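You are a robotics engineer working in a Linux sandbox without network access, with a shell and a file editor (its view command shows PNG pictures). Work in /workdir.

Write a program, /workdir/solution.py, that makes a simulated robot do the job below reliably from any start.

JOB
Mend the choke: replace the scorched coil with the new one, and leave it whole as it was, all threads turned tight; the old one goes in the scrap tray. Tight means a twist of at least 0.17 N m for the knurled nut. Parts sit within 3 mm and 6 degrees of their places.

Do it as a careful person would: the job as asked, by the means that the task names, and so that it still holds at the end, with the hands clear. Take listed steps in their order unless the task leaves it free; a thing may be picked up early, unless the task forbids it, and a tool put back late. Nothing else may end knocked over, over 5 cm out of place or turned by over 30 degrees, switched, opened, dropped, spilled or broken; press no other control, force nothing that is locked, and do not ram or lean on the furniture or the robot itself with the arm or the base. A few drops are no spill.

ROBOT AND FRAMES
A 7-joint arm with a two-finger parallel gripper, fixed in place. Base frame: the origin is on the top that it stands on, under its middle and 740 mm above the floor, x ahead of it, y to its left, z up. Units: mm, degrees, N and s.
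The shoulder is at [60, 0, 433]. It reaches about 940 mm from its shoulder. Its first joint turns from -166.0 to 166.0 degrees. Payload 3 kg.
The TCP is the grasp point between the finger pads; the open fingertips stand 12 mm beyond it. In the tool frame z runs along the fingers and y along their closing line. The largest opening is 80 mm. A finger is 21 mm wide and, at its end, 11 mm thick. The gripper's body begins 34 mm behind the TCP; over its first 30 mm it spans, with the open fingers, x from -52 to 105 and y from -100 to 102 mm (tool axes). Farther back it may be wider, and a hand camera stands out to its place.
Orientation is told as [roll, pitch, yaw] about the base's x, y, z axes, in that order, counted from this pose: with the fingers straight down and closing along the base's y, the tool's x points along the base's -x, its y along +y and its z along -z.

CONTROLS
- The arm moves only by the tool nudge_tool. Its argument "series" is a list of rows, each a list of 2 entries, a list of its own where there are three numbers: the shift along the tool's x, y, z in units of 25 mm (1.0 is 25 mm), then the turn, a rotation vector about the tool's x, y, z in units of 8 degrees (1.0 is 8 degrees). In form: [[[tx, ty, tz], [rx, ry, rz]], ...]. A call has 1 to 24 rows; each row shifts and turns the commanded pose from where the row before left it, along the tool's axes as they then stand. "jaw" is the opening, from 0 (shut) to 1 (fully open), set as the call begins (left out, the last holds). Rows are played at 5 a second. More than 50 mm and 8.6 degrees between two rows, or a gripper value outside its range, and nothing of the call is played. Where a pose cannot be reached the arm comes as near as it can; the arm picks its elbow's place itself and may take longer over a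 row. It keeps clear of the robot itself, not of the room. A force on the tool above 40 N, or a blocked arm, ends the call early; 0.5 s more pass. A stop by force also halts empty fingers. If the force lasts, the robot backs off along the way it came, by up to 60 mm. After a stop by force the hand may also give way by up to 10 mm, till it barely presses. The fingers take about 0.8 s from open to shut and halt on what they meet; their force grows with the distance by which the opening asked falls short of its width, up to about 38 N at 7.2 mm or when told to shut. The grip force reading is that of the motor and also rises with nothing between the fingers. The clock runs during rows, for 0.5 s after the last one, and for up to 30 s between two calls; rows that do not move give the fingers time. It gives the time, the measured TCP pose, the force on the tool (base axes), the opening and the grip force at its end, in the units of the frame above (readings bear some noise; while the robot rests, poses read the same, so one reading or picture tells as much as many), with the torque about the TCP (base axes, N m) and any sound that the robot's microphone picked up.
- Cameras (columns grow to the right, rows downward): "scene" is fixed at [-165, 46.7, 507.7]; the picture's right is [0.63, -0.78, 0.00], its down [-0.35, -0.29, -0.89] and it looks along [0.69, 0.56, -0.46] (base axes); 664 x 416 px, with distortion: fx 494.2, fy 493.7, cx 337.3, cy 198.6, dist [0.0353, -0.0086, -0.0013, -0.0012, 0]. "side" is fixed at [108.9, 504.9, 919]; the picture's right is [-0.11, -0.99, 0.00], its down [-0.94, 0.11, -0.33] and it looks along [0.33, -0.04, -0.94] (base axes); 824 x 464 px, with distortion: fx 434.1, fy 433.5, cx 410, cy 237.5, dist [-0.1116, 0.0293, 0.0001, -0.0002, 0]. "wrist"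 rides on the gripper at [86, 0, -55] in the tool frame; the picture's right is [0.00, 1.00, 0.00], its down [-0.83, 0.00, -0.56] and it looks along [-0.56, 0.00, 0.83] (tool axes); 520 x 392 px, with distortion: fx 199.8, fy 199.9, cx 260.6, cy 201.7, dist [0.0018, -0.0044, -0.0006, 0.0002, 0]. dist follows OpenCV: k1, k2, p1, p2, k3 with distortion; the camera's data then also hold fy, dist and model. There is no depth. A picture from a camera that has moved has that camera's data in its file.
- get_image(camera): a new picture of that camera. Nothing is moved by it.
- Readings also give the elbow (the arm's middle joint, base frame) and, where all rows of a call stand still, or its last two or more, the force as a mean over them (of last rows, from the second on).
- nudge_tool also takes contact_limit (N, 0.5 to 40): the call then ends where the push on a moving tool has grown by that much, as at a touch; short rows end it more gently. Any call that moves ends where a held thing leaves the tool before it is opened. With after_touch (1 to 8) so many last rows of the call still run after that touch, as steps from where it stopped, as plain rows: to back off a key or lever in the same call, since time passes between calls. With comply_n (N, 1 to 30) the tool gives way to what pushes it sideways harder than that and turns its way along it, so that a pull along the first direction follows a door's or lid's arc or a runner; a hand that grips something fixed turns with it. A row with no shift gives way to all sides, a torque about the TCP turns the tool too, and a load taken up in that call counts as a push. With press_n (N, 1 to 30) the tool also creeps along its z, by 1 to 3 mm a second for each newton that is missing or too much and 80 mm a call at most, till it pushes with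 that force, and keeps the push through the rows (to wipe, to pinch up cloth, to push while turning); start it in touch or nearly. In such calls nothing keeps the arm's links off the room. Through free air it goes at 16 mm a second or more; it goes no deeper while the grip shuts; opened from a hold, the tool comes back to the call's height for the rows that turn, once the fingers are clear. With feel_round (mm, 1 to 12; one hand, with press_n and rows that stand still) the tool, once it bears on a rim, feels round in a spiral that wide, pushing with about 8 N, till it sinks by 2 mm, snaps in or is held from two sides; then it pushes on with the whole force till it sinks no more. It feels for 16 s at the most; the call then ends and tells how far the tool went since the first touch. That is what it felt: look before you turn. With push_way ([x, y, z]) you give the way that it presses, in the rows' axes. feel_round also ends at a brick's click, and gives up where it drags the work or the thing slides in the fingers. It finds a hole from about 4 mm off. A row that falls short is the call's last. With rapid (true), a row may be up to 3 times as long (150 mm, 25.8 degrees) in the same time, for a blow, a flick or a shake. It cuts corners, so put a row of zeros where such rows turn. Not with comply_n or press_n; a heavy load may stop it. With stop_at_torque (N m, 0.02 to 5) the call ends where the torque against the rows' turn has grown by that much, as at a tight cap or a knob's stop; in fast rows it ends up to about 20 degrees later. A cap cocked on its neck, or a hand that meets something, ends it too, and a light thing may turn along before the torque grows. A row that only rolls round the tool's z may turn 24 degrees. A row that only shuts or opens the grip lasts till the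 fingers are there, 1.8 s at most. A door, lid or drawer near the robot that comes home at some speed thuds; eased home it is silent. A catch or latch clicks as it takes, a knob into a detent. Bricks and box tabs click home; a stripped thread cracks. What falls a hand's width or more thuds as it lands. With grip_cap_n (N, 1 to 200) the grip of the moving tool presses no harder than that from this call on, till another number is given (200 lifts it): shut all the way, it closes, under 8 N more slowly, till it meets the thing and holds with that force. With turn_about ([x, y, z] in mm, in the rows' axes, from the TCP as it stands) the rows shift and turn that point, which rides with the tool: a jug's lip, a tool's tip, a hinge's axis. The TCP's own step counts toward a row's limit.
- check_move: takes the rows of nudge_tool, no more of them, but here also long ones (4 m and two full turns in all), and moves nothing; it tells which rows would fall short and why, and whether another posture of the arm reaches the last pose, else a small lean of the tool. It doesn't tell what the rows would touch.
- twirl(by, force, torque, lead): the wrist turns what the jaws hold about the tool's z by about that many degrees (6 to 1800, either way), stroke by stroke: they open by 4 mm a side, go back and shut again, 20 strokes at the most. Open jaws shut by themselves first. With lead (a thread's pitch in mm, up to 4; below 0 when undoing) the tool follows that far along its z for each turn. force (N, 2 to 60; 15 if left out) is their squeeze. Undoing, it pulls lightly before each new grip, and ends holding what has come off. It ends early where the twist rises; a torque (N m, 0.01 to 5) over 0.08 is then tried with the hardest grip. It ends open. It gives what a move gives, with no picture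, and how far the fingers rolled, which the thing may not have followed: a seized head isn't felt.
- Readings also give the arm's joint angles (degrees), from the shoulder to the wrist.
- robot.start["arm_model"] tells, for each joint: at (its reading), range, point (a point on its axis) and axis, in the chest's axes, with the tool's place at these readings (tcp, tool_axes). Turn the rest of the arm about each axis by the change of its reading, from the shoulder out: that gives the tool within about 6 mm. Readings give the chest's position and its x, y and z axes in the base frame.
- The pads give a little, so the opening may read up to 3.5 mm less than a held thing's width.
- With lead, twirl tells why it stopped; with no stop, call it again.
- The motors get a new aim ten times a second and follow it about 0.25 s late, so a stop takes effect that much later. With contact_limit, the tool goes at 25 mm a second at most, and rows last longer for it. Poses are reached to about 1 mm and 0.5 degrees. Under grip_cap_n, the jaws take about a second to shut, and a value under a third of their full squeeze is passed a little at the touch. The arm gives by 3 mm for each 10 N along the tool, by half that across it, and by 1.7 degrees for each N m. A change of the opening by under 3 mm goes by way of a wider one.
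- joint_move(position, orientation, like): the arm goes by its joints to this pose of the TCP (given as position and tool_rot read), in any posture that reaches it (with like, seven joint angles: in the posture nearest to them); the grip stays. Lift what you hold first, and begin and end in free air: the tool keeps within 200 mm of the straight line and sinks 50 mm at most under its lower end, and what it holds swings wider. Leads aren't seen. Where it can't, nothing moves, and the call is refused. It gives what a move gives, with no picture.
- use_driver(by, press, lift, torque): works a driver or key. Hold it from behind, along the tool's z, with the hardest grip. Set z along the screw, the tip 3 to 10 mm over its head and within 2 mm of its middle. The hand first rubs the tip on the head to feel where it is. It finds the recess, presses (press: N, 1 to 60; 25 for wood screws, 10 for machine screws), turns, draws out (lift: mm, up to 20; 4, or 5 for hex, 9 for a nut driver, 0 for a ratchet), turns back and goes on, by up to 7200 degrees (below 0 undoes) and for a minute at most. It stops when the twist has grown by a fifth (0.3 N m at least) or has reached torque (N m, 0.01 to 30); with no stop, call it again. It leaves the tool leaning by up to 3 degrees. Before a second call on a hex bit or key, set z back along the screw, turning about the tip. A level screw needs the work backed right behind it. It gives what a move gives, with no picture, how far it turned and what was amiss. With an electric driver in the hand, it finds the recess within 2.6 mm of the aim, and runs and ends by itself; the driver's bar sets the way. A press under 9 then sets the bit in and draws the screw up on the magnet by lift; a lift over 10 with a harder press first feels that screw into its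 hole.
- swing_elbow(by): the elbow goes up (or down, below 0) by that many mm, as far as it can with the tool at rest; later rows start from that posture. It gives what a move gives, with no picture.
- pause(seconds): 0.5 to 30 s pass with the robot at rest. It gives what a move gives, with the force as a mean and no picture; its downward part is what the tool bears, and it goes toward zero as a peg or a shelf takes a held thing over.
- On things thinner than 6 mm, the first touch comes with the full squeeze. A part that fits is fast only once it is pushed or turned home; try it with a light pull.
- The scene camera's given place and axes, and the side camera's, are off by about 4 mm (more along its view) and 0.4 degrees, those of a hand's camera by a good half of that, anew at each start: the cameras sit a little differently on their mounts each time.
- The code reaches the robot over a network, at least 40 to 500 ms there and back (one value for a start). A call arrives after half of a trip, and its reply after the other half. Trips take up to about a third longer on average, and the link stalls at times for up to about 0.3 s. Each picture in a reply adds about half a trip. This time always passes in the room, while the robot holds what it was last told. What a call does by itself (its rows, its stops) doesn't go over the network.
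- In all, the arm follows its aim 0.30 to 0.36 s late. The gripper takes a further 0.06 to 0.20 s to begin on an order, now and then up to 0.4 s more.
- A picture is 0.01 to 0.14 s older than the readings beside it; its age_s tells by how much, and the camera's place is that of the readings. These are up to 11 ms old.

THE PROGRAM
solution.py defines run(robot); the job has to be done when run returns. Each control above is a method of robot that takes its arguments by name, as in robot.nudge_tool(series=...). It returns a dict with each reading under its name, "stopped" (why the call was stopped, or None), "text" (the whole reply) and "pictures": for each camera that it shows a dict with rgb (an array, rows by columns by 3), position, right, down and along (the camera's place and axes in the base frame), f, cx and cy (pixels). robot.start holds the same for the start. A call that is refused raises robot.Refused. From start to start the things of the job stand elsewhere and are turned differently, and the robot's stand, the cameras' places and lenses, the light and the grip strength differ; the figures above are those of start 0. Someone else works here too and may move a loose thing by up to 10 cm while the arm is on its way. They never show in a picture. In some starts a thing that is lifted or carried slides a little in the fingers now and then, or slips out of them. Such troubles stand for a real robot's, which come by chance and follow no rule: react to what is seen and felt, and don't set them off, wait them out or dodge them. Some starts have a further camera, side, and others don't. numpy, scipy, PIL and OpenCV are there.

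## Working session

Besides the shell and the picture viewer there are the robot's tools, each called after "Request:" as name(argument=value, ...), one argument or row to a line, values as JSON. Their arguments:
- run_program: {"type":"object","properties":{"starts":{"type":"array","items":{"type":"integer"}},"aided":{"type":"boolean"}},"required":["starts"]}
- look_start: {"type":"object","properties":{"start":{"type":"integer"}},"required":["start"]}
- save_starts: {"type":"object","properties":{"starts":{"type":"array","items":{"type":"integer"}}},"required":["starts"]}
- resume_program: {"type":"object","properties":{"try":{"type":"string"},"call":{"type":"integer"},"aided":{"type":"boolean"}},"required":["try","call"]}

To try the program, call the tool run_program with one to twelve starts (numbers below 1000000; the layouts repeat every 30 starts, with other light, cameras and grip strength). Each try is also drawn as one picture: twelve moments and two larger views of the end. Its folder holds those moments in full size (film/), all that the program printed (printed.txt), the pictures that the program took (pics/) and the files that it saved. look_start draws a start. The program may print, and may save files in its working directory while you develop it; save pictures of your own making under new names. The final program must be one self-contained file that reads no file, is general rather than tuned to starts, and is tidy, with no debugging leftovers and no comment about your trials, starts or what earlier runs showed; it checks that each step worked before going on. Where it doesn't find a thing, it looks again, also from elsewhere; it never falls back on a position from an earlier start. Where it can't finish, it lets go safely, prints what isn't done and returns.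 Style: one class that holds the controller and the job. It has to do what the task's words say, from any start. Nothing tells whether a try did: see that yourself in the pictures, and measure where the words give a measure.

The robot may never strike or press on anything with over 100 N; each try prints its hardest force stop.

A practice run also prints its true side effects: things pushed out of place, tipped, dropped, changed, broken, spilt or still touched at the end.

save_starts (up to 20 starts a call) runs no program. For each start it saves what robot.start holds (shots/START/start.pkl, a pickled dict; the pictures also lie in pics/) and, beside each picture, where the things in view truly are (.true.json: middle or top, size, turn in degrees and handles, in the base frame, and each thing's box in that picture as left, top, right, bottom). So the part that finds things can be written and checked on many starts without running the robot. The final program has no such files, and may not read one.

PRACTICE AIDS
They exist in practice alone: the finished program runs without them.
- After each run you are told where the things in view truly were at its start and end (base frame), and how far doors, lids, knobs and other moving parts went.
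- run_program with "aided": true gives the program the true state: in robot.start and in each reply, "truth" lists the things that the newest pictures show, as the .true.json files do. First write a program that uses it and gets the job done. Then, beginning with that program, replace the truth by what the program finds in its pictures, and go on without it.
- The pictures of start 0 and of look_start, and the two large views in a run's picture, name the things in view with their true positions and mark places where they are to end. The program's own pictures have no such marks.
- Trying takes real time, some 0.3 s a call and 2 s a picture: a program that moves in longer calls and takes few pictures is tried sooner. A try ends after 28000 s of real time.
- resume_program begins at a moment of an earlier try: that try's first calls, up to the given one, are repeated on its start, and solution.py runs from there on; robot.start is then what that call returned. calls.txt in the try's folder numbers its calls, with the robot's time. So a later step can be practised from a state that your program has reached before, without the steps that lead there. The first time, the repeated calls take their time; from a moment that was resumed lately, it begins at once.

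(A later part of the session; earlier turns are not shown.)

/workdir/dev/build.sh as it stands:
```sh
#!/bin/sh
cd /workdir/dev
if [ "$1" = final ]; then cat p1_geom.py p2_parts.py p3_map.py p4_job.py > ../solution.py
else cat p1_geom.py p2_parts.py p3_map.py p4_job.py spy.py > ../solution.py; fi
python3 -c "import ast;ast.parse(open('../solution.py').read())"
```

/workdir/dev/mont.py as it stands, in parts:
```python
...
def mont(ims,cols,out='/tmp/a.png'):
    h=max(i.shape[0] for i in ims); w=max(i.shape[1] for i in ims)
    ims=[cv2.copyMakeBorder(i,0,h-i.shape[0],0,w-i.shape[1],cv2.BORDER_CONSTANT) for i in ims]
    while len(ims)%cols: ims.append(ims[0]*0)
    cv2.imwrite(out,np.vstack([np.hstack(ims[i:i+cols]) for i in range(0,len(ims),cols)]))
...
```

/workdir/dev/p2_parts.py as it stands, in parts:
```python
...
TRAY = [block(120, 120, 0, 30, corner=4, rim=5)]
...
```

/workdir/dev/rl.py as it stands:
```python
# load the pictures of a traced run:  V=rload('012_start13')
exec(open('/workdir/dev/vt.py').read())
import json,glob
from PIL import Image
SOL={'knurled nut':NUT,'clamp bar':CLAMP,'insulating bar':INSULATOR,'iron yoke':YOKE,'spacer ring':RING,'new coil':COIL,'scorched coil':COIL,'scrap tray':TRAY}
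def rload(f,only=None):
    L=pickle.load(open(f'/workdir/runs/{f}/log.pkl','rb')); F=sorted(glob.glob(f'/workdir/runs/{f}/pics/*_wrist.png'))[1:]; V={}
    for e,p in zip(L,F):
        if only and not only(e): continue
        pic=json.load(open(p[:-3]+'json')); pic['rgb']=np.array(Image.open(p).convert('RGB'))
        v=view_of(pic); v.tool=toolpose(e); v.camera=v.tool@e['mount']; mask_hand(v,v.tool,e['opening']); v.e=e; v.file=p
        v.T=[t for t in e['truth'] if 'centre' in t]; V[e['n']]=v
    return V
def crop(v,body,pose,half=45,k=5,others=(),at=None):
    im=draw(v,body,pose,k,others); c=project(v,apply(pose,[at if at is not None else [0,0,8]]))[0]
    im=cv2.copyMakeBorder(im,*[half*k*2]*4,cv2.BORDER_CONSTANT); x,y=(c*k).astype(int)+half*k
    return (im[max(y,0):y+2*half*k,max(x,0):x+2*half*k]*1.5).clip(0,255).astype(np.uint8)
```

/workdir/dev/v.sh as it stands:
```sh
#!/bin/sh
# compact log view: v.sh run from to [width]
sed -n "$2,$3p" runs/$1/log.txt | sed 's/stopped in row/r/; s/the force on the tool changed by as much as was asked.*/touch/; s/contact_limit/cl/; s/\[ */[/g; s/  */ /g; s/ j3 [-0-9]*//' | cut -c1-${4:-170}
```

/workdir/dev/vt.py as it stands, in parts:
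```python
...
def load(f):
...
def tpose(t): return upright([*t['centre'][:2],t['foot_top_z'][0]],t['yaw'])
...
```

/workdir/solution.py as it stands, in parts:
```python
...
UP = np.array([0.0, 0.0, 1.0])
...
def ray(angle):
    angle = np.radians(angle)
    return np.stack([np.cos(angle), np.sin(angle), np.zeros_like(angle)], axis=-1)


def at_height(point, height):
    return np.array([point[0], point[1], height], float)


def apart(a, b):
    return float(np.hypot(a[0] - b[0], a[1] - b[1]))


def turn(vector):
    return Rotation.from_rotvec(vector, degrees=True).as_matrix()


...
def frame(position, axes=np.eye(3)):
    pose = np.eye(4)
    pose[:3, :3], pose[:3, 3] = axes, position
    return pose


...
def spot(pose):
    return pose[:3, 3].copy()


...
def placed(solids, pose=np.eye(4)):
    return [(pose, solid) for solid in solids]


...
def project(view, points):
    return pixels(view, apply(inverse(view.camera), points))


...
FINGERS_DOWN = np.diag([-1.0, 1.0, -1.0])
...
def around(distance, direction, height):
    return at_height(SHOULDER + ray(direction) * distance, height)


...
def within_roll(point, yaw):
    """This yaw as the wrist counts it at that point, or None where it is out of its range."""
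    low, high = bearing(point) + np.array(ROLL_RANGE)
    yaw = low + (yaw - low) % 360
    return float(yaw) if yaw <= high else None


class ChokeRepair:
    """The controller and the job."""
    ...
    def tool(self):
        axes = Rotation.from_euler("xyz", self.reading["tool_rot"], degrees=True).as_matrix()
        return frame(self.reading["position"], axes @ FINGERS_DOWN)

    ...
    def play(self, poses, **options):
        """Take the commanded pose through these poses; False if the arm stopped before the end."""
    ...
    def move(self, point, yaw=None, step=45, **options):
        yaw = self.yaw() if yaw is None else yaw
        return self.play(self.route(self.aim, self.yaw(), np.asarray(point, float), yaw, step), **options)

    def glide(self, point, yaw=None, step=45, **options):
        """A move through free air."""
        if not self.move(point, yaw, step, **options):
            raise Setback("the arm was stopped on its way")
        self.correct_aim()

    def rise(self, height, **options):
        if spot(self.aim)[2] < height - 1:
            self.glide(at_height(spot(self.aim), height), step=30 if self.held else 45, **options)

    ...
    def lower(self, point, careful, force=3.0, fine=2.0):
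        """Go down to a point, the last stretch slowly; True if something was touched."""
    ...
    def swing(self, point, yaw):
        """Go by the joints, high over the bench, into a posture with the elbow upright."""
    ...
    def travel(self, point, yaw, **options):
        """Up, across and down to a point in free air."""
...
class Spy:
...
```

```bash
cd /workdir && dev/v.sh 013_start0 388 407 150 | grep -v "look$" | grep -v "> se"; dev/v.sh 013_start9 30 51 150 | grep -v "look$" | grep -v "> se"; grep -h "> slide\|> plan_slide" -A0 runs/013_start9/log.txt | head -3; python3 - <<'E'
import pickle,glob
import numpy as np
for s in (0,1,2,3,4,5,6,7,8,9,10):
    L=pickle.load(open(f'runs/013_start{s}/log.pkl','rb'))
    for name in ('scrap tray','new coil'):
        T=[(l['n'],t) for l in L for t in l['truth'] if t['name']==name and 'centre' in t and t['centre'][2]<18]
        last=None;o=[]
        for n,t in T:
            k=(*map(int,t['centre'][:2]),int(t['yaw']))
            if k!=last: o.append((n,k)); last=k
        if len(o)>1 or s==0: print(s,name,T[0][1]['size'],o)
E
grep -c . runs/013_start*/log.txt >/dev/null; for s in 0 1 2 3 4 5 8 9; do grep -A1 "> see_held" runs/013_start$s/log.txt | grep "=" | sed 's/\[ */[/g; s/  */ /g; s/= True//; s/ yaw.*tilt/ t/' | awk 'NR%2==0' | tr '\n' '|' | cut -c1-700; echo; done
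```

```text
 = True [-10.6 -0.1 15.5] [-0. 0.1 0. ] raw [-10.6 -0.1 15.5] ERR [-0.4 0.3 -0.2] yaw 0.1 tilt 0 [(0.8, 112)]
 #258 600s n2 [381. 480.7 34.2] 45.2 e [-1.4 -0. 0.7] [0.2 -0. -0. ] F [-0.2 0.1 -1.9] T0.01 op 23.2 
 > insert
 #259 602s n4 [381.9 479.5 141.5] 45.2 e [-0.2 -1.2 0. ] [0.2 -0.1 -0.1] F [0.7 0. -1.3] T0.04 op 23.2 
 #260 604s n4 [485.8 484.5 141.4] 77.4 e [-1.3 -0.5 -0.1] [0.1 0.1 0. ] F [-0.3 0.1 -1.7] T0.00 op 23.2 
 = True [-10.5 -0.2 15.1] [-0. -0. 0.] raw [-10.5 -0.2 15.1] ERR [-0.8 -1.3 0.4] yaw 0.4 tilt 0 [(0.76, 111)]
 = <[528.3 485.9 0. ] 77.2> ERR [-0.7 -1.1 -0.5] yaw 0.2 tilt 0 [(0.56, 476), (0.21, 515), (0.23, 485), (0.5, 493)]
 #262 607s n1 [524.5 474.8 140.1] 77.4 e [-1.7 -1.6 -1.4] [0.2 0.1 0. ] F [-0.4 0.9 -1.5] T-0.03 op 23.2 
 #263 608s n1 [525.8 475.3 131. ] 77.4 e [-0.4 -1.1 -1.1] [0.2 0.1 0. ] F [0. -0.3 -2.1] T0.02 op 23.2 
 #264 611s n9 [525.7 476.2 124.5] 77.4 e [-0.5 -0.2 1.4] [0.2 0.1 0. ] F [-0.3 -0.1 -0.6] T0.02 op 23.2 cl=2 
 #265 614s n8 [527. 476.5 109.1] 77.4 e [0.8 0.1 8. ] [0.5 -0. 0. ] F [-0.2 -1. 1.7] T-0.01 op 23.2 cl=6 STOP r 7: touch
 #266 616s n5 [527. 477.2 133.1] 77.4 e [0. 0.7 1. ] [-0.6 -0.3 0. ] F [-0.1 0. -1.1] T-0.02 op 23.2 
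 #267 617s n1 [526.2 476.6 132.3] 77.4 e [0. 0.2 0.2] [-0.3 0.1 0. ] F [0. -0.3 -1.1] T0.01 op 23.2 
 #268 620s n10 [526.3 476.1 122.4] 77.4 e [0.1 -0.3 -0.7] [-0.3 0.1 0. ] F [0.4 0. -1.2] T0.00 op 23.2 cl=2 
 #269 623s n8 [526.3 476.1 109.2] 77.4 e [0.1 -0.3 8.1] [0.2 -0. 0. ] F [1.1 -0.8 0.6] T0.04 op 23.2 cl=6 STOP r 7: touch
 #18 32s n4 [584.5 538.6 175.3] -6.6 e [0.6 1.1 0.3] [-0.1 -0.3 -0.1] F [0. -0.3 0.9] T-0.01 op 79.9 
 #19 34s n1 [584.5 538.5 175.1] -6.6 e [1.1 1.2 0.1] [-0. -0.3 0.2] F [-0.2 0.7 -0.2] T-0.01 op 79.9 
 = <[583.4 538.4 0. ] 83.1> ERR [0.4 0.4 -0.5] yaw 0.1 tilt 0 [(0.63, 3029)]
> scorched_leg [view,view,view]
 = 1
> bring_in_reach
 > plan_slide
 = <[567.4 514.4 0. ] 113.1>
 > slide <[567.4 514.4 0. ] 113.1>
 #21 38s n4 [584.6 538.4 174.3] 83.1 e [0.9 0.8 -0.7] [0. 0.1 -0.2] F [0. 0. 0.3] T-0.01 op 79.9 
 #22 40s n1 [583.6 538.8 159.5] 83.1 e [0.2 0.4 -0.5] [0. 0. -0.1] F [0.5 -0.3 -0.2] T0.00 op 44.2 jaw=0.55 
 = <[583.4 537.9 0. ] 83.1> ERR [0.4 -0.1 -0.5] yaw 0.1 tilt 0 [(0.66, 680), (0.66, 680), (0.42, 718), (0.47, 606)]
 #24 43s n2 [582.5 539.1 124.4] 83.1 e [-0.9 0.7 0.4] [0. 0. -0.1] F [0.1 -0.2 0.6] T0.00 op 44.2 
 #25 45s n7 [584.2 538.7 94.1] 83.0 e [0.8 0.3 0.1] [0. 0. -0.] F [0. 0.1 -0.1] T0.00 op 44.2 cl=6 
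 #26 47s n2 [583.5 538.7 93.8] 83.0 e [0.1 0.3 -0.2] [0. 0.1 -0. ] F [-1.8 -0.3 0.5] T0.00 op 24.0 jaw=0.00 
 #27 49s n3 [583.5 538.7 93.8] 83.0 e [0.1 0.3 -9.2] [-0.1 0.2 -0. ] F [-0.2 5.4 -15.5] T0.03 op 24.0 
 #28 52s n12 [565.7 517.2 98.8] 113.1 e [-1.7 2.8 -4.2] [0.3 0.2 -1.8] F [-0.6 10.8 -12.3] T-0.97 op 28.1 
 #29 54s n3 [565.8 517.2 98.7] 113.1 e [-1.6 2.8 4.7] [0.3 0.2 -1.8] F [-9.8 0.5 7.2] T-0.93 op 28.1 
 #30 56s n2 [565.9 516.8 98.8] 113.1 e [-1.5 2.4 4.8] [0.4 0.3 -2.7] F [-0.2 -0.2 0.1] T0.03 op 44.2 jaw=0.55 
 > plan_slide
--
 > slide <[567.4 514.4   0. ] 113.1>
0 scrap tray [120.0, 120.0, 30.0] [(3, (372, 254, 44))]
0 new coil [44.0, 44.0, 34.0] [(3, (278, 371, -122))]
1 scrap tray [120.0, 120.0, 30.0] [(3, (389, 220, -150)), (83, (388, 216, -150))]
2 new coil [44.0, 44.0, 34.0] [(3, (356, 446, 36)), (163, (356, 445, 36))]
3 scrap tray [120.0, 120.0, 30.0] [(3, (382, 326, 82)), (80, (380, 322, 82))]
4 new coil [44.0, 44.0, 34.0] [(3, (579, 32, 33)), (186, (579, 31, 33))]
5 new coil [44.0, 44.0, 34.0] [(3, (372, 396, -15)), (192, (371, 398, -15))]
6 scrap tray [120.0, 120.0, 30.0] [(3, (459, 303, -116)), (324, (458, 303, -117)), (330, (458, 302, -117)), (342, (458, 302, -118)), (348, (457, 301, -118)), (354, (453, 297, -121)), (360, (454, 297, -121))]
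6 new coil [44.0, 44.0, 34.0] [(3, (324, 341, -102)), (210, (325, 342, -102)), (217, (322, 298, -95))]
8 new coil [44.0, 44.0, 34.0] [(3, (368, 406, -99)), (162, (367, 406, -99))]
9 new coil [44.0, 44.0, 34.0] [(3, (335, 443, -53)), (211, (335, 442, -53))]
10 scrap tray [120.0, 120.0, 30.0] [(2, (472, 301, -39)), (73, (469, 300, -41))]
  [-0.3 -0. 36.7] [0. 0. 0.] raw [-2.6 -0. 37.9] ERR [-0.4 0.7 0.6] t 0 [(0.7, 112)]|  [-1.8 0. 12.9] [0. -0.2 0. ] raw [-3.8 0. 14. ] ERR [0.7 -0. -0.1] t 0 [(0.58, 74)]|  [-1.5 -0.2 15.1] [0. -0.3 -0.1] raw [-1.5 -0.2 15.1] ERR [-0.1 0.1 -0.7] t 0 [(0.79, 127)]|  [-1.1 -0.2 16.1] [0. -0.3 -0.1] raw [-1.1 -0.2 16.1] ERR [0.1 0.6 0.3] t 0 [(0.73, 120)]|  [-10.5 -0.2 15.1] [-0. -0. 0.] raw [-10.5 -0.2 15.1] ERR [-0.8 -1.3 0.4] t 0 [(0.76, 111)]|  [-12.4 0.1 13. ] [-0. 0.4 -0.2] raw [-12.4 0.1 13. ] ERR [-0. 1. 0.1] t 0 [(0.77, 105)]|  [0.4 -0. 16.8] [0. -0.1 0. ] raw [-1.2 0.2 16.8] ERR [0.5 -0. -0.4] t 0 [(0.79, 54)]|  [-0.2 0. 17.3] [0. -0.2 0. ] raw [-1.9 0.2 18. ] ERR [-0. -0.5 0.7] t 0 [

  [0.7 0. 35.8] [0. 0. 0.] raw [-1. 0.1 36.6] ERR [0. 0.5 0.3] t 1 [(0.69, 113)]|  [-0.5 0. 13.5] [0. 0. 0.] raw [-2.5 0. 14.7] ERR [0.7 0.3 -0.4] t 0 [(0.58, 76)]|  [-0.6 0. 14.2] [0. -0.4 -0.1] raw [-0.6 0. 14.2] ERR [0.2 -0.1 -0.8] t 1 [(0.78, 126)]|  [0.8 0. 12.4] [0. -0.4 -0.1] raw [0.8 0. 12.4] ERR [-0.3 0.2 -0.3] t 0 [(0.75, 119)]|  [-12.3 -0. 14. ] [-0. -0.1 -0.1] raw [-12.3 -0. 14. ] ERR [-0. 0.1 -0.1] t 0 [(0.67, 108)]|  [0.7 0. 16.2] [0. -0.3 0. ] raw [-0.2 -0. 16.5] ERR [0.2 -0.1 0.2] t 0 [(0.73, 54)]|  [-0.7 -0. 14.6] [0. -0.1 0. ] raw [-1.9 0.1 15.4] ERR [0.3 0.1 0.2] t 0 [(0.7, 55)]|

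  [-3.1 0.1 36.3] [-0. -0.4 0. ] raw [-3.1 0.1 36.3] ERR [-1. 2.9 -0.9] t 0 [(0.76, 113)]|  [0.5 0. 13.8] [0. 0. 0.] raw [-2. 0.1 14.9] ERR [-0.5 -0. -0.2] t 0 [(0.55, 76)]|  [0.5 -0. 14.4] [0. -0.1 -0.1] raw [0.5 -0. 14.4] ERR [-0. 0.2 0.2] t 0 [(0.78, 123)]|  [0.6 0. 13.6] [-0. -0.3 -0.3] raw [0.6 0. 13.6] ERR [-0.1 0.4 -0.9] t 0 [(0.75, 121)]|  [-11. 0.1 14.2] [0. 0.1 0. ] raw [-11. 0.1 14.2] ERR [0. 0.3 0.3] t 0 [(0.71, 108)]|  [1. 0. 15.7] [0. -0. 0.] raw [-0.6 0. 16.3] ERR [-0.1 -0.4 -0.2] t 0 [(0.69, 56)]|  [-0.9 0. 15.3] [0. 0. 0.] raw [-2.8 -0. 17.8] ERR [-0.2 -0.6 1.5] t 1 [(0.66, 57)]|

  [-1. 0. 36.9] [0. -0.1 0. ] raw [-2.4 -0. 37.2] ERR [-0.7 -0.1 -0.4] t 0 [(0.64, 113)]|  [0.7 0. 13.6] [0. -0. 0.] raw [-1.3 0.1 14.4] ERR [0. -0.8 -0.4] t 0 [(0.58, 75)]|  [0.3 0. 18.4] [0. -0.4 0.1] raw [0.3 0. 18.4] ERR [-0.3 0.1 -0.3] t 0 [(0.72, 130)]|  [-0.3 0.1 16.6] [0. -0.2 0.1] raw [-0.3 0.1 16.6] ERR [0.4 -0. -0.2] t 0 [(0.75, 121)]|  [-11.5 0. 12.3] [0. -0.6 0.1] raw [-11.5 0. 12.3] ERR [0. -0.8 0.9] t 0 [(0.63, 98)]|  [0.4 0. 15.1] [0. 0.2 0. ] raw [-1.5 0.1 15.4] ERR [-0.1 -0. 0.3] t 0 [(0.77, 56)]|  [0.2 0. 15.4] [0. -0. 0.] raw [0.2 0.1 15.1] ERR [-0.2 0.8 0. ] t 0 [(0.77, 55)]|

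  [0.1 -0. 36.5] [0. 0.1 0. ] raw [-0.7 0.3 36.5] ERR [0. 0.1 0.1] t 0 [(0.78, 113)]|  [-0.5 -0. 14.4] [0. 0.2 0. ] raw [-3. 0. 16.] ERR [0.3 0.6 -0.5] t 0 [(0.57, 76)]|  [-0.5 0.1 15. ] [0. 0.2 -0. ] raw [-0.5 0.1 15. ] ERR [0.4 0.3 -0.3] t 0 [(0.77, 119)]|  [-0.3 0.1 12.8] [0. -0.2 -0.1] raw [-0.3 0.1 12.8] ERR [0.3 0.3 -0.5] t 0 [(0.83, 119)]|  [-12.3 0.1 13.1] [-0. -0.7 -0.1] raw [-12.3 0.1 13.1] ERR [0. 0.4 -0.2] t 1 [(0.74, 97)]|  [-0.4 0. 14.2] [0. -0.2 0. ] raw [-1.9 0.1 14.6] ERR [-0.6 0.1 -0.2] t 0 [(0.83, 55)]|  [-0.1 0. 15.3] [0. 0.1 0. ] raw [-1.9 0.1 15.7] ERR [-0.5 0.3 -0.5] t 1 [(0.83, 56)]|

  [-1.5 -0. 41.5] [0. -0.7 -0. ] raw [-1.5 -0. 41.5] ERR [-0.6 0.1 -0.4] t 0 [(0.6, 116)]|  [-1.5 0. 13.1] [0. 0.1 0. ] raw [-2.5 -0.4 13.2] ERR [-0.5 -0.3 0.3] t 0 [(0.47, 75)]|  [-3.8 0.5 19.2] [0. -3.1 -0.6] raw [-3.8 0.5 19.2] ERR [-1.5 -2.5 -4.2] t 3 [(0.57, 129)]|  [-0.2 -0.1 13.5] [-0. -0.3 -0.1] raw [-0.2 -0.1 13.5] ERR [0.2 0.6 -0. ] t 0 [(0.76, 116)]|  [-0. -0. 12.2] [0. -0.5 -0. ] raw [-0. -0. 12.2] ERR [-0. -1.1 0.3] t 0 [(0.82, 120)]|  [-12.1 0. 12.9] [0. -0.3 -0.2] raw [-12.1 0. 12.9] ERR [0.2 0.1 1. ] t 1 [(0.7, 101)]|  [-0.1 -0. 16. ] [0. -0.1 0. ] raw [-1.2 -0. 16.2] ERR [0.5 0.9 0.5] t 0 [(0.75, 56)]|  [-0.3 -0. 15. ] [0. 0.1 0. ] raw [-1.7 -0. 15.2] ERR [-0.1 0.7 0.5] t 0 

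  [-2.6 0.5 38.1] [0. -1.5 0. ] raw [-2.6 0.5 38.1] ERR [-2.4 1.9 -1.2] t 0 [(0.75, 114)]|  [0.2 0. 13.1] [0. 0. 0.] raw [-2. 0.2 14.1] ERR [-0. 1. 0.5] t 0 [(0.58, 75)]|  [-0.3 0.6 14.6] [-0. -0.5 0.2] raw [-0.3 0.6 14.6] ERR [-1.3 0.3 0.6] t 0 [(0.66, 126)]|  [0.1 0.5 12.9] [-0. -0.4 -0.1] raw [0.1 0.5 12.9] ERR [-0. -0.3 0.6] t 0 [(0.75, 119)]|  [-11.8 0.5 13.2] [-0. -0.4 0.1] raw [-11.8 0.5 13.2] ERR [-0.7 -0.4 0.6] t 0 [(0.73, 103)]|  [0.1 0. 15.2] [0. -0.1 0. ] raw [-1.2 0.4 15.6] ERR [-0.2 -0.4 0.1] t 0 [(0.69, 55)]|  [-0.4 -0. 14.9] [0. 0. 0.] raw [-2.2 0.3 15.5] ERR [0.1 0.3 0.4] t 0 [(0.72, 54)]|

  [-2.8 0.2 37.9] [-0. -0.9 -0. ] raw [-2.8 0.2 37.9] ERR [-2.3 1.8 -2.1] t 0 [(0.73, 114)]|  [0.4 0. 13.6] [0. 0. 0.] raw [-1.4 0.1 14.9] ERR [-0.3 -0.5 -0.3] t 0 [(0.53, 76)]|  [-1. 0.2 14.5] [0. -0.2 -0. ] raw [-1. 0.2 14.5] ERR [-0.2 -0.5 -0.4] t 0 [(0.61, 114)]|  [0.2 0.2 15. ] [0. -0.5 -0.1] raw [0.2 0.2 15. ] ERR [-0.6 -0.3 -0.1] t 0 [(0.7, 119)]|  [-10.1 0.2 19. ] [0. 1.1 -0.1] raw [-10.1 0.2 19. ] ERR [-0.2 -0.7 -0.5] t 2 [(0.76, 123)]|  [1.8 -0. 15.1] [0. 0.2 0. ] raw [1.1 0.1 15.4] ERR [-0.6 0.2 -0.2] t 0 [(0.69, 54)]|  [0.5 0. 16.7] [0. 0. 0.] raw [-1.3 0.1 17.2] ERR [0.5 1. 0.6] t 0 [(0.67, 56)]|
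```

```bash
cd /workdir && cat > /tmp/t.py <<'E'
exec(open('/workdir/dev/rl.py').read())
ims=[]
for s in (0,1,3,4,8,9):
  V=rload(f'013_start{s}',lambda e:e['held']=='scorched coil' or e['n']<14)
  best=None
  for n,v in V.items():
    t=[t for t in v.T if t['name']=='scrap tray']
    if not t or v.e['held']: continue
    P=tpose(t[0]); c=project(v,[spot(P)])[0]; d=np.linalg.norm(spot(v.camera)-spot(P))+apart(spot(v.camera),spot(P))
    if 60<c[0]<460 and 50<c[1]<260 and (best is None or d<best[0]): best=(d,v,P,t[0])
  if best: ims.append(crop(best[1],placed(TRAY),best[2],66,3)); print(s,best[3])
mont(ims,3)
E
python3 /tmp/t.py | cut -c1-260
```

```text
0 {'name': 'scrap tray', 'centre': [372.0, 254.0, 15.0], 'size': [120.0, 120.0, 30.0], 'yaw': 44.0, 'tilt': 0, 'foot_top_z': [0.0, 30.0]}
1 {'name': 'scrap tray', 'centre': [389.0, 220.0, 15.0], 'size': [120.0, 120.0, 30.0], 'yaw': -150.0, 'tilt': 0, 'foot_top_z': [0.0, 30.0]}
3 {'name': 'scrap tray', 'centre': [382.0, 326.0, 15.0], 'size': [120.0, 120.0, 30.0], 'yaw': 82.0, 'tilt': 0, 'foot_top_z': [0.0, 30.0]}
8 {'name': 'scrap tray', 'centre': [444.0, 254.0, 15.0], 'size': [120.0, 120.0, 30.0], 'yaw': -108.0, 'tilt': 0, 'foot_top_z': [0.0, 30.0]}
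9 {'name': 'scrap tray', 'centre': [467.0, 344.0, 15.0], 'size': [120.0, 120.0, 30.0], 'yaw': -113.0, 'tilt': 0, 'foot_top_z': [0.0, 30.0]}
```

View /tmp/a.png

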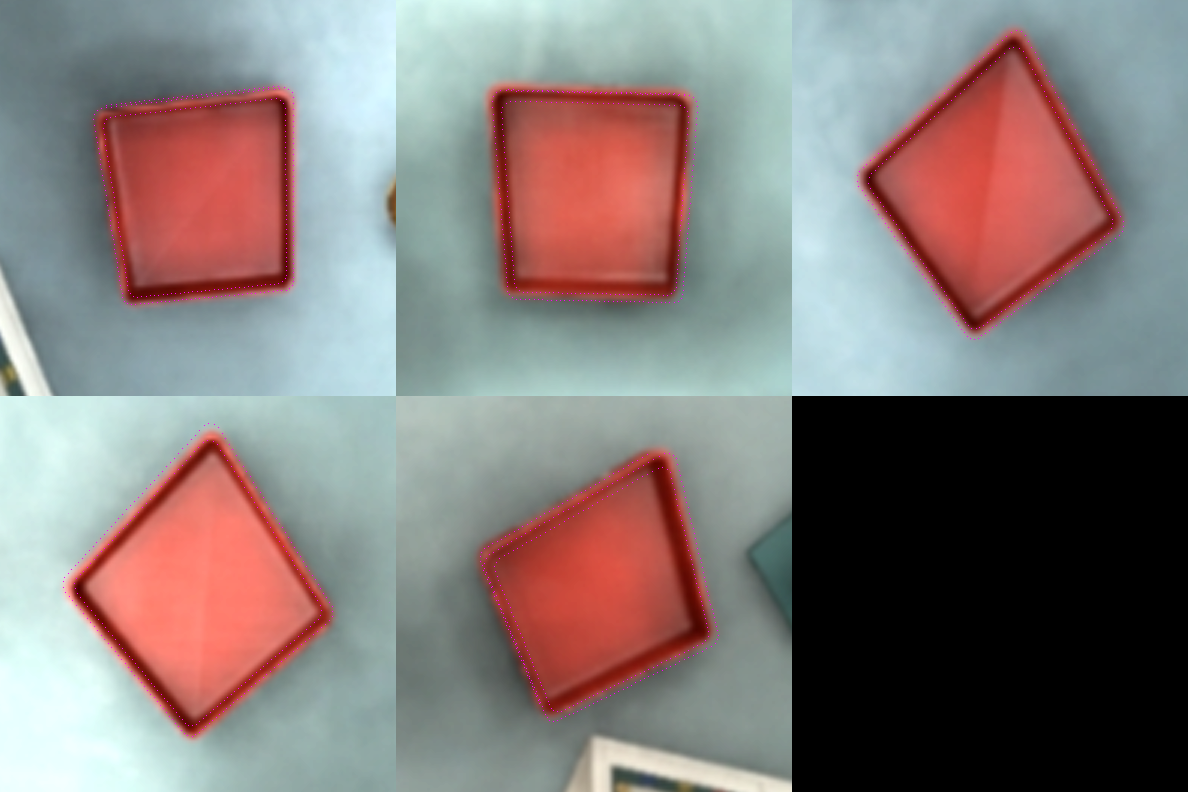

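```bash
cd /workdir && for s in 1 3 10; do echo == $s; grep -A1 "> see scrap\|> plan_parking" runs/013_start$s/log.txt | grep -v "^--" | paste - - | sed 's/\[ */[/g; s/  */ /g' | cut -c1-150 | head -8;  done; grep -n "^ *#\(7[0-9]\|8[0-2]\) " runs/013_start1/log.txt | sed 's/\[ */[/g; s/  */ /g'| cut -c1-130 | tail -9; python3 - <<'E'
import numpy as np,cv2
ims=[]
for s in (1,3,10):
    m=np.load(f'/workdir/runs/013_start{s}/map.npz'); im=np.dstack([m['bench']*200,m['free']*120,m['bench']*0]).astype(np.uint8)
    ims.append(cv2.resize(im[190:350,200:380][::-1],None,fx=2.5,fy=2.5,interpolation=0))
cv2.imwrite('/tmp/a.png',np.hstack(ims))
E
```

```text
== 1
 > see scrap tray [view,view,view,view] [487.6 259.2 0. ] 450	 = True <[389.4 217.5 0. ] 30.1> ERR [0.4 -2.5 0. ] yaw 0.1 tilt 0 [(0.39, 1353), '149/6
> plan_parking clamp bar	 = <[570. 380. 0.] 60.0>
> plan_parking insulating bar	 = <[480. 360. 0.] 75.0>
> plan_parking iron yoke	 = <[380. 380. 0.] 90.0>
> plan_parking spacer ring	 = <[550. 440. 0.] 120.0>
> plan_parking knurled nut	 = <[340. 440. 0.] 0.0>
> plan_parking knurled nut	 = <[420. 340. 0.] 150.0>
 > see scrap tray [view] [389.4 217.5 0. ] 130	 = True <[386.4 217.7 0. ] 29.6> ERR [-1.6 1.7 0. ] yaw -0.4 tilt 0 [(0.37, 339), '116/46/37', (0.25, 3
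== 3
 > see scrap tray [view,view,view,view] [408.1 359. 0. ] 450	 = True <[379.5 325.3 0. ] 82.4> ERR [-2.5 -0.7 0. ] yaw 0.4 tilt 0 [(0.42, 1355), '138/5
> plan_parking clamp bar	 = <[490. 500. 0.] 75.0>
> plan_parking insulating bar	 = <[380. 220. 0.] 165.0>
> plan_parking iron yoke	 = <[260. 330. 0.] 60.0>
> plan_parking spacer ring	 = <[360. 430. 0.] 45.0>
> plan_parking knurled nut	 = <[430. 420. 0.] -30.0>
> plan_parking knurled nut	 = <[460. 290. 0.] 15.0>
 > plan_parking knurled nut	 = <[440. 540. 0.] 90.0>
== 10
 > see scrap tray [view,view,view,view] [462.9 296.1 0. ] 450	 = True <[473.9 301.3 0. ] 50.3> ERR [1.9 0.3 0. ] yaw 89.3 tilt 0 [(0.45, 1366), '125/5
> plan_parking clamp bar	 = <[460. 460. 0.] 60.0>
> plan_parking insulating bar	 = <[440. 530. 0.] 60.0>
> plan_parking iron yoke	 = <[340. 330. 0.] 105.0>
> plan_parking spacer ring	 = <[520. 420. 0.] 0.0>
> plan_parking knurled nut	 = <[410. 230. 0.] 45.0>
> plan_parking knurled nut	 = <[370. 380. 0.] 30.0>
 > see scrap tray [view] [473.9 301.3 0. ] 130	 = True <[469.2 299.9 0. ] 48.8> ERR [0.2 -0.1 -0. ] yaw 89.8 tilt 0 [(0.47, 338), '116/32/22', (0.33, 
110: #74 210s n2 [597.9 560.8 135.8] 248.3 e [1.2 -1.6 -0.7] [-0. -0.1 0.1] F [-1. 0.3 0.4] T0.00 op 23.4 j3 5 
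112: #75 211s n1 [597.6 560.9 142.9] 248.4 e [0.6 -1.1 -0.6] [-0. -0.1 0. ] F [0.3 0.8 -1.2] T0.02 op 23.4 j3 5 
113: #76 214s n12 [419.2 340.2 143.6] 150.0 e [-0.5 0. 0.1] [0.1 0.1 0. ] F [0.3 0.1 -0.9] T-0.02 op 23.4 j3 -12 
114: #77 216s n3 [419.3 340.4 61.9] 150.0 e [-0.4 0.2 1.4] [0.1 0.2 -0. ] F [0.2 -0.4 0.2] T0.06 op 23.4 j3 -6 
115: #78 220s n15 [420.6 339.8 14.6] 150.0 e [0.9 -0.4 7.1] [0.1 0.2 -0. ] F [0.1 0.2 1.1] T0.00 op 23.4 j3 -3 contact_limit=3.00 
116: #79 221s n2 [420.6 339.8 14.5] 150.0 e [0. 0. -0.1] [0. 0. 0.] F [0.2 0.1 -0.1] T-0.04 op 38.8 j3 -3 jaw=0.48 
119: #80 223s n4 [418.5 340.9 156.9] 150.0 e [-2.1 1.1 -3.1] [-0. -0.2 0. ] F [-0.6 -0.2 -0.1] T-0.01 op 38.8 j3 -14 
120: #81 224s n3 [420. 340.5 158.6] 208.6 e [1.1 -0.2 1.1] [0.1 -0.1 0.3] F [0. -0.2 -0.6] T0.02 op 38.8 j3 -3 
121: #82 226s n5 [520. 520.2 162.2] 208.6 e [2.3 0.8 2.2] [-0.3 -0.1 0. ] F [-0.7 0.3 0.3] T0.00 op 38.8 j3 -2 jaw=0.47 
```

View /tmp/a.png

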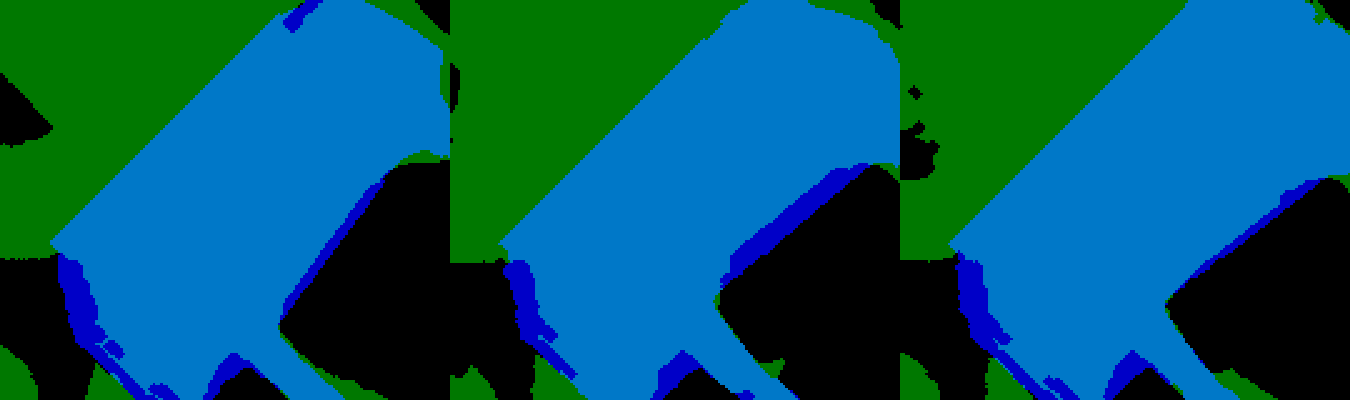

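```bash
cd /workdir && cat > dev/exp_hand.py <<'E'

def run(robot):
    global _f
    _f=open('log.txt','w')
    j=_job[0]=ChokeRepair(Spy(robot))
    nut=np.array([417.7,118.3,121.]); out=[]
    j.swing(around(430,20,300),20)
    pts=[(0,y) for y in (42,50,60,80,100,108,116,-50,-100,-110)]+[(x,0) for x in (-28,-36,-44,-52,-60,-68,30,40,50,65,80,95,105,113,121)]+[(28,85),(36,85),(44,85),(-28,85),(-36,85),(-44,85),(-50,30),(-50,50),(-50,-30),(-50,-50),(50,30),(50,50),(50,-35),(90,25),(90,35),(90,-30)]
    for x,y in pts:
        d=np.hypot(x,y); p=nut+ray(43)*d
        # tool x=-ray(yaw), tool y=ray(yaw+90): offset angle in the world = yaw+atan2(y,-x) must be 223
        yaw=within_roll(p,223-np.degrees(np.arctan2(y,-x)))
        if yaw is None:
            p=nut+ray(-20)*d; yaw=within_roll(p,160-np.degrees(np.arctan2(y,-x)))
        j.travel(at_height(p,150),yaw,jaw=0.3)
        j.glide(at_height(p,132))
        t=j.lower(at_height(p,25),0,force=3,fine=2) if 0 else not j.move(at_height(p,25),step=4,contact_limit=3)
        out.append(f'({x},{y}):{spot(j.tool())[2]-121:.0f}' if t else f'({x},{y}):-')
        j.rise(150)
    print(' '.join(out))
    # lean limits over the bare bench
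    p=np.array([560.,-70,0]); out=[]
    for lean in (20,30,40,50,60,-30,-40,-50,-60):
        yaw=0 if lean<0 else 180
        j.travel(at_height(p,150),yaw)
        ax=turn(UP*yaw)@FINGERS_DOWN
        ok=j.play([frame(at_height(p,150),ax@turn([0,-lean*k/8,0])) for k in range(1,9)])
        A=j.aim[:3,:3]
        j.play([frame(at_height(p,z),A) for z in (120,90)])
        t=not j.play([frame(at_height(p,z),A) for z in range(86,5,-4)],contact_limit=3)
        cam=spot(j.tool()@j.mount)
        out.append(f'lean {lean}: z {spot(j.tool())[2]:.1f} cam z {cam[2]:.0f} {ok} {t}')
        j.play([frame(at_height(p,z),A) for z in np.linspace(spot(j.aim)[2],150,5)[1:]])
        j.play([frame(at_height(p,150),ax@turn([0,-lean*k/8,0])) for k in range(7,-1,-1)])
    print('\n'.join(out))
E
dev/build.sh && cat dev/exp_hand.py >> solution.py
```

```text
(no output)
```

Request:
run_program(
  starts=[4],
  aided=true,
)

```text
start 4: the program ran to its end; ended at 426 s after 237 calls; force stops 0; side effects: none; picture: runs/014_start4/film.png
truly, at the start (base frame, mm): choke core middle [343.0, 49.0, 57.0], turned 43.0 degrees; red choke coil middle [299.0, 8.0, 39.0], turned 43.0 degrees; spacer ring middle [299.0, 8.0, 62.0], turned 43.0 degrees; new coil middle [579.0, 32.0, 17.0], turned 33.0 degrees; spacer ring middle [343.0, 49.0, 62.0], turned 43.0 degrees; blue choke coil middle [387.0, 90.0, 39.0], turned 43.0 degrees; spacer ring middle [387.0, 90.0, 62.0], turned 43.0 degrees; iron yoke middle [343.0, 49.0, 74.0], turned 43.0 degrees; insulating bar middle [343.0, 49.0, 86.0], turned 43.0 degrees; clamp bar middle [343.0, 49.0, 96.0], turned 43.0 degrees; knurled nut middle [269.0, -20.0, 111.0], turned 43.0 degrees; knurled nut middle [418.0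, 118.0, 111.0], turned 43.0 degrees; scorched coil middle [343.0, 49.0, 39.0], turned 43.0 degrees; scrap tray top [771.0, 29.0, 4.0], turned 10.0 degrees
truly, at the end (base frame, mm): choke core middle [343.0, 49.0, 57.0], turned 43.0 degrees; red choke coil middle [299.0, 8.0, 39.0], turned 43.0 degrees; spacer ring middle [299.0, 8.0, 62.0], turned 43.0 degrees; new coil middle [576.0, 32.0, 17.0], turned 33.0 degrees; spacer ring middle [343.0, 49.0, 62.0], turned 43.0 degrees; blue choke coil middle [387.0, 90.0, 39.0], turned 43.0 degrees; spacer ring middle [387.0, 90.0, 62.0], turned 43.0 degrees; iron yoke middle [343.0, 49.0, 74.0], turned 43.0 degrees; insulating bar middle [343.0, 49.0, 86.0], turned 43.0 degrees; clamp bar middle [343.0, 49.0, 96.0], turned 43.0 degrees; knurled nut middle [269.0, -20.0, 111.0], turned 43.0 degrees; knurled nut middle [418.0, 118.0, 111.0], turned 43.0 degrees; scorched coil middle [343.0, 49.0, 39.0], turned 43.0 degrees; scrap tray top [771.0, 29.0, 4.0], turned 10.0 degrees; scrap tray middle [771.0, 29.0, 15.0], turned 10.0 degrees; leaflet middle [539.0, 350.0, 133.0], turned -11.0 degrees
(0,42):-4 (0,50):-24 (0,60):-23 (0,80):-25 (0,100):-33 (0,108):-34 (0,116):-50 (0,-50):-30 (0,-100):-34 (0,-110):-35 (-28,0):-34 (-36,0):-34 (-44,0):-45 (-52,0):-45 (-60,0):-45 (-68,0):- (30,0):-34 (40,0):-34 (50,0):-65 (65,0):-65 (80,0):-51 (95,0):-49 (105,0):-49 (113,0):-58 (121,0):-72 (28,85):-32 (36,85):-34 (44,85):-42 (-28,85):-31 (-36,85):-34 (-44,85):-34 (-50,30):-45 (-50,50):-40 (-50,-30):-54 (-50,-50):-49 (50,30):-47 (50,50):-42 (50,-35):-52 (90,25):- (90,35):- (90,-30):-
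lean 20: z 14.9 cam z 38 True True
lean 30: z 17.7 cam z 24 True True
lean 40: z 23.9 cam z 11 True True
lean 50: z 41.7 cam z 12 True True
lean 60: z 59.7 cam z 13 True True
lean -30: z 18.7 cam z 110 True True
lean -40: z 22.6 cam z 120 True True
lean -50: z 27.7 cam z 129 True True
lean -60: z 29.9 cam z 132 True True
```

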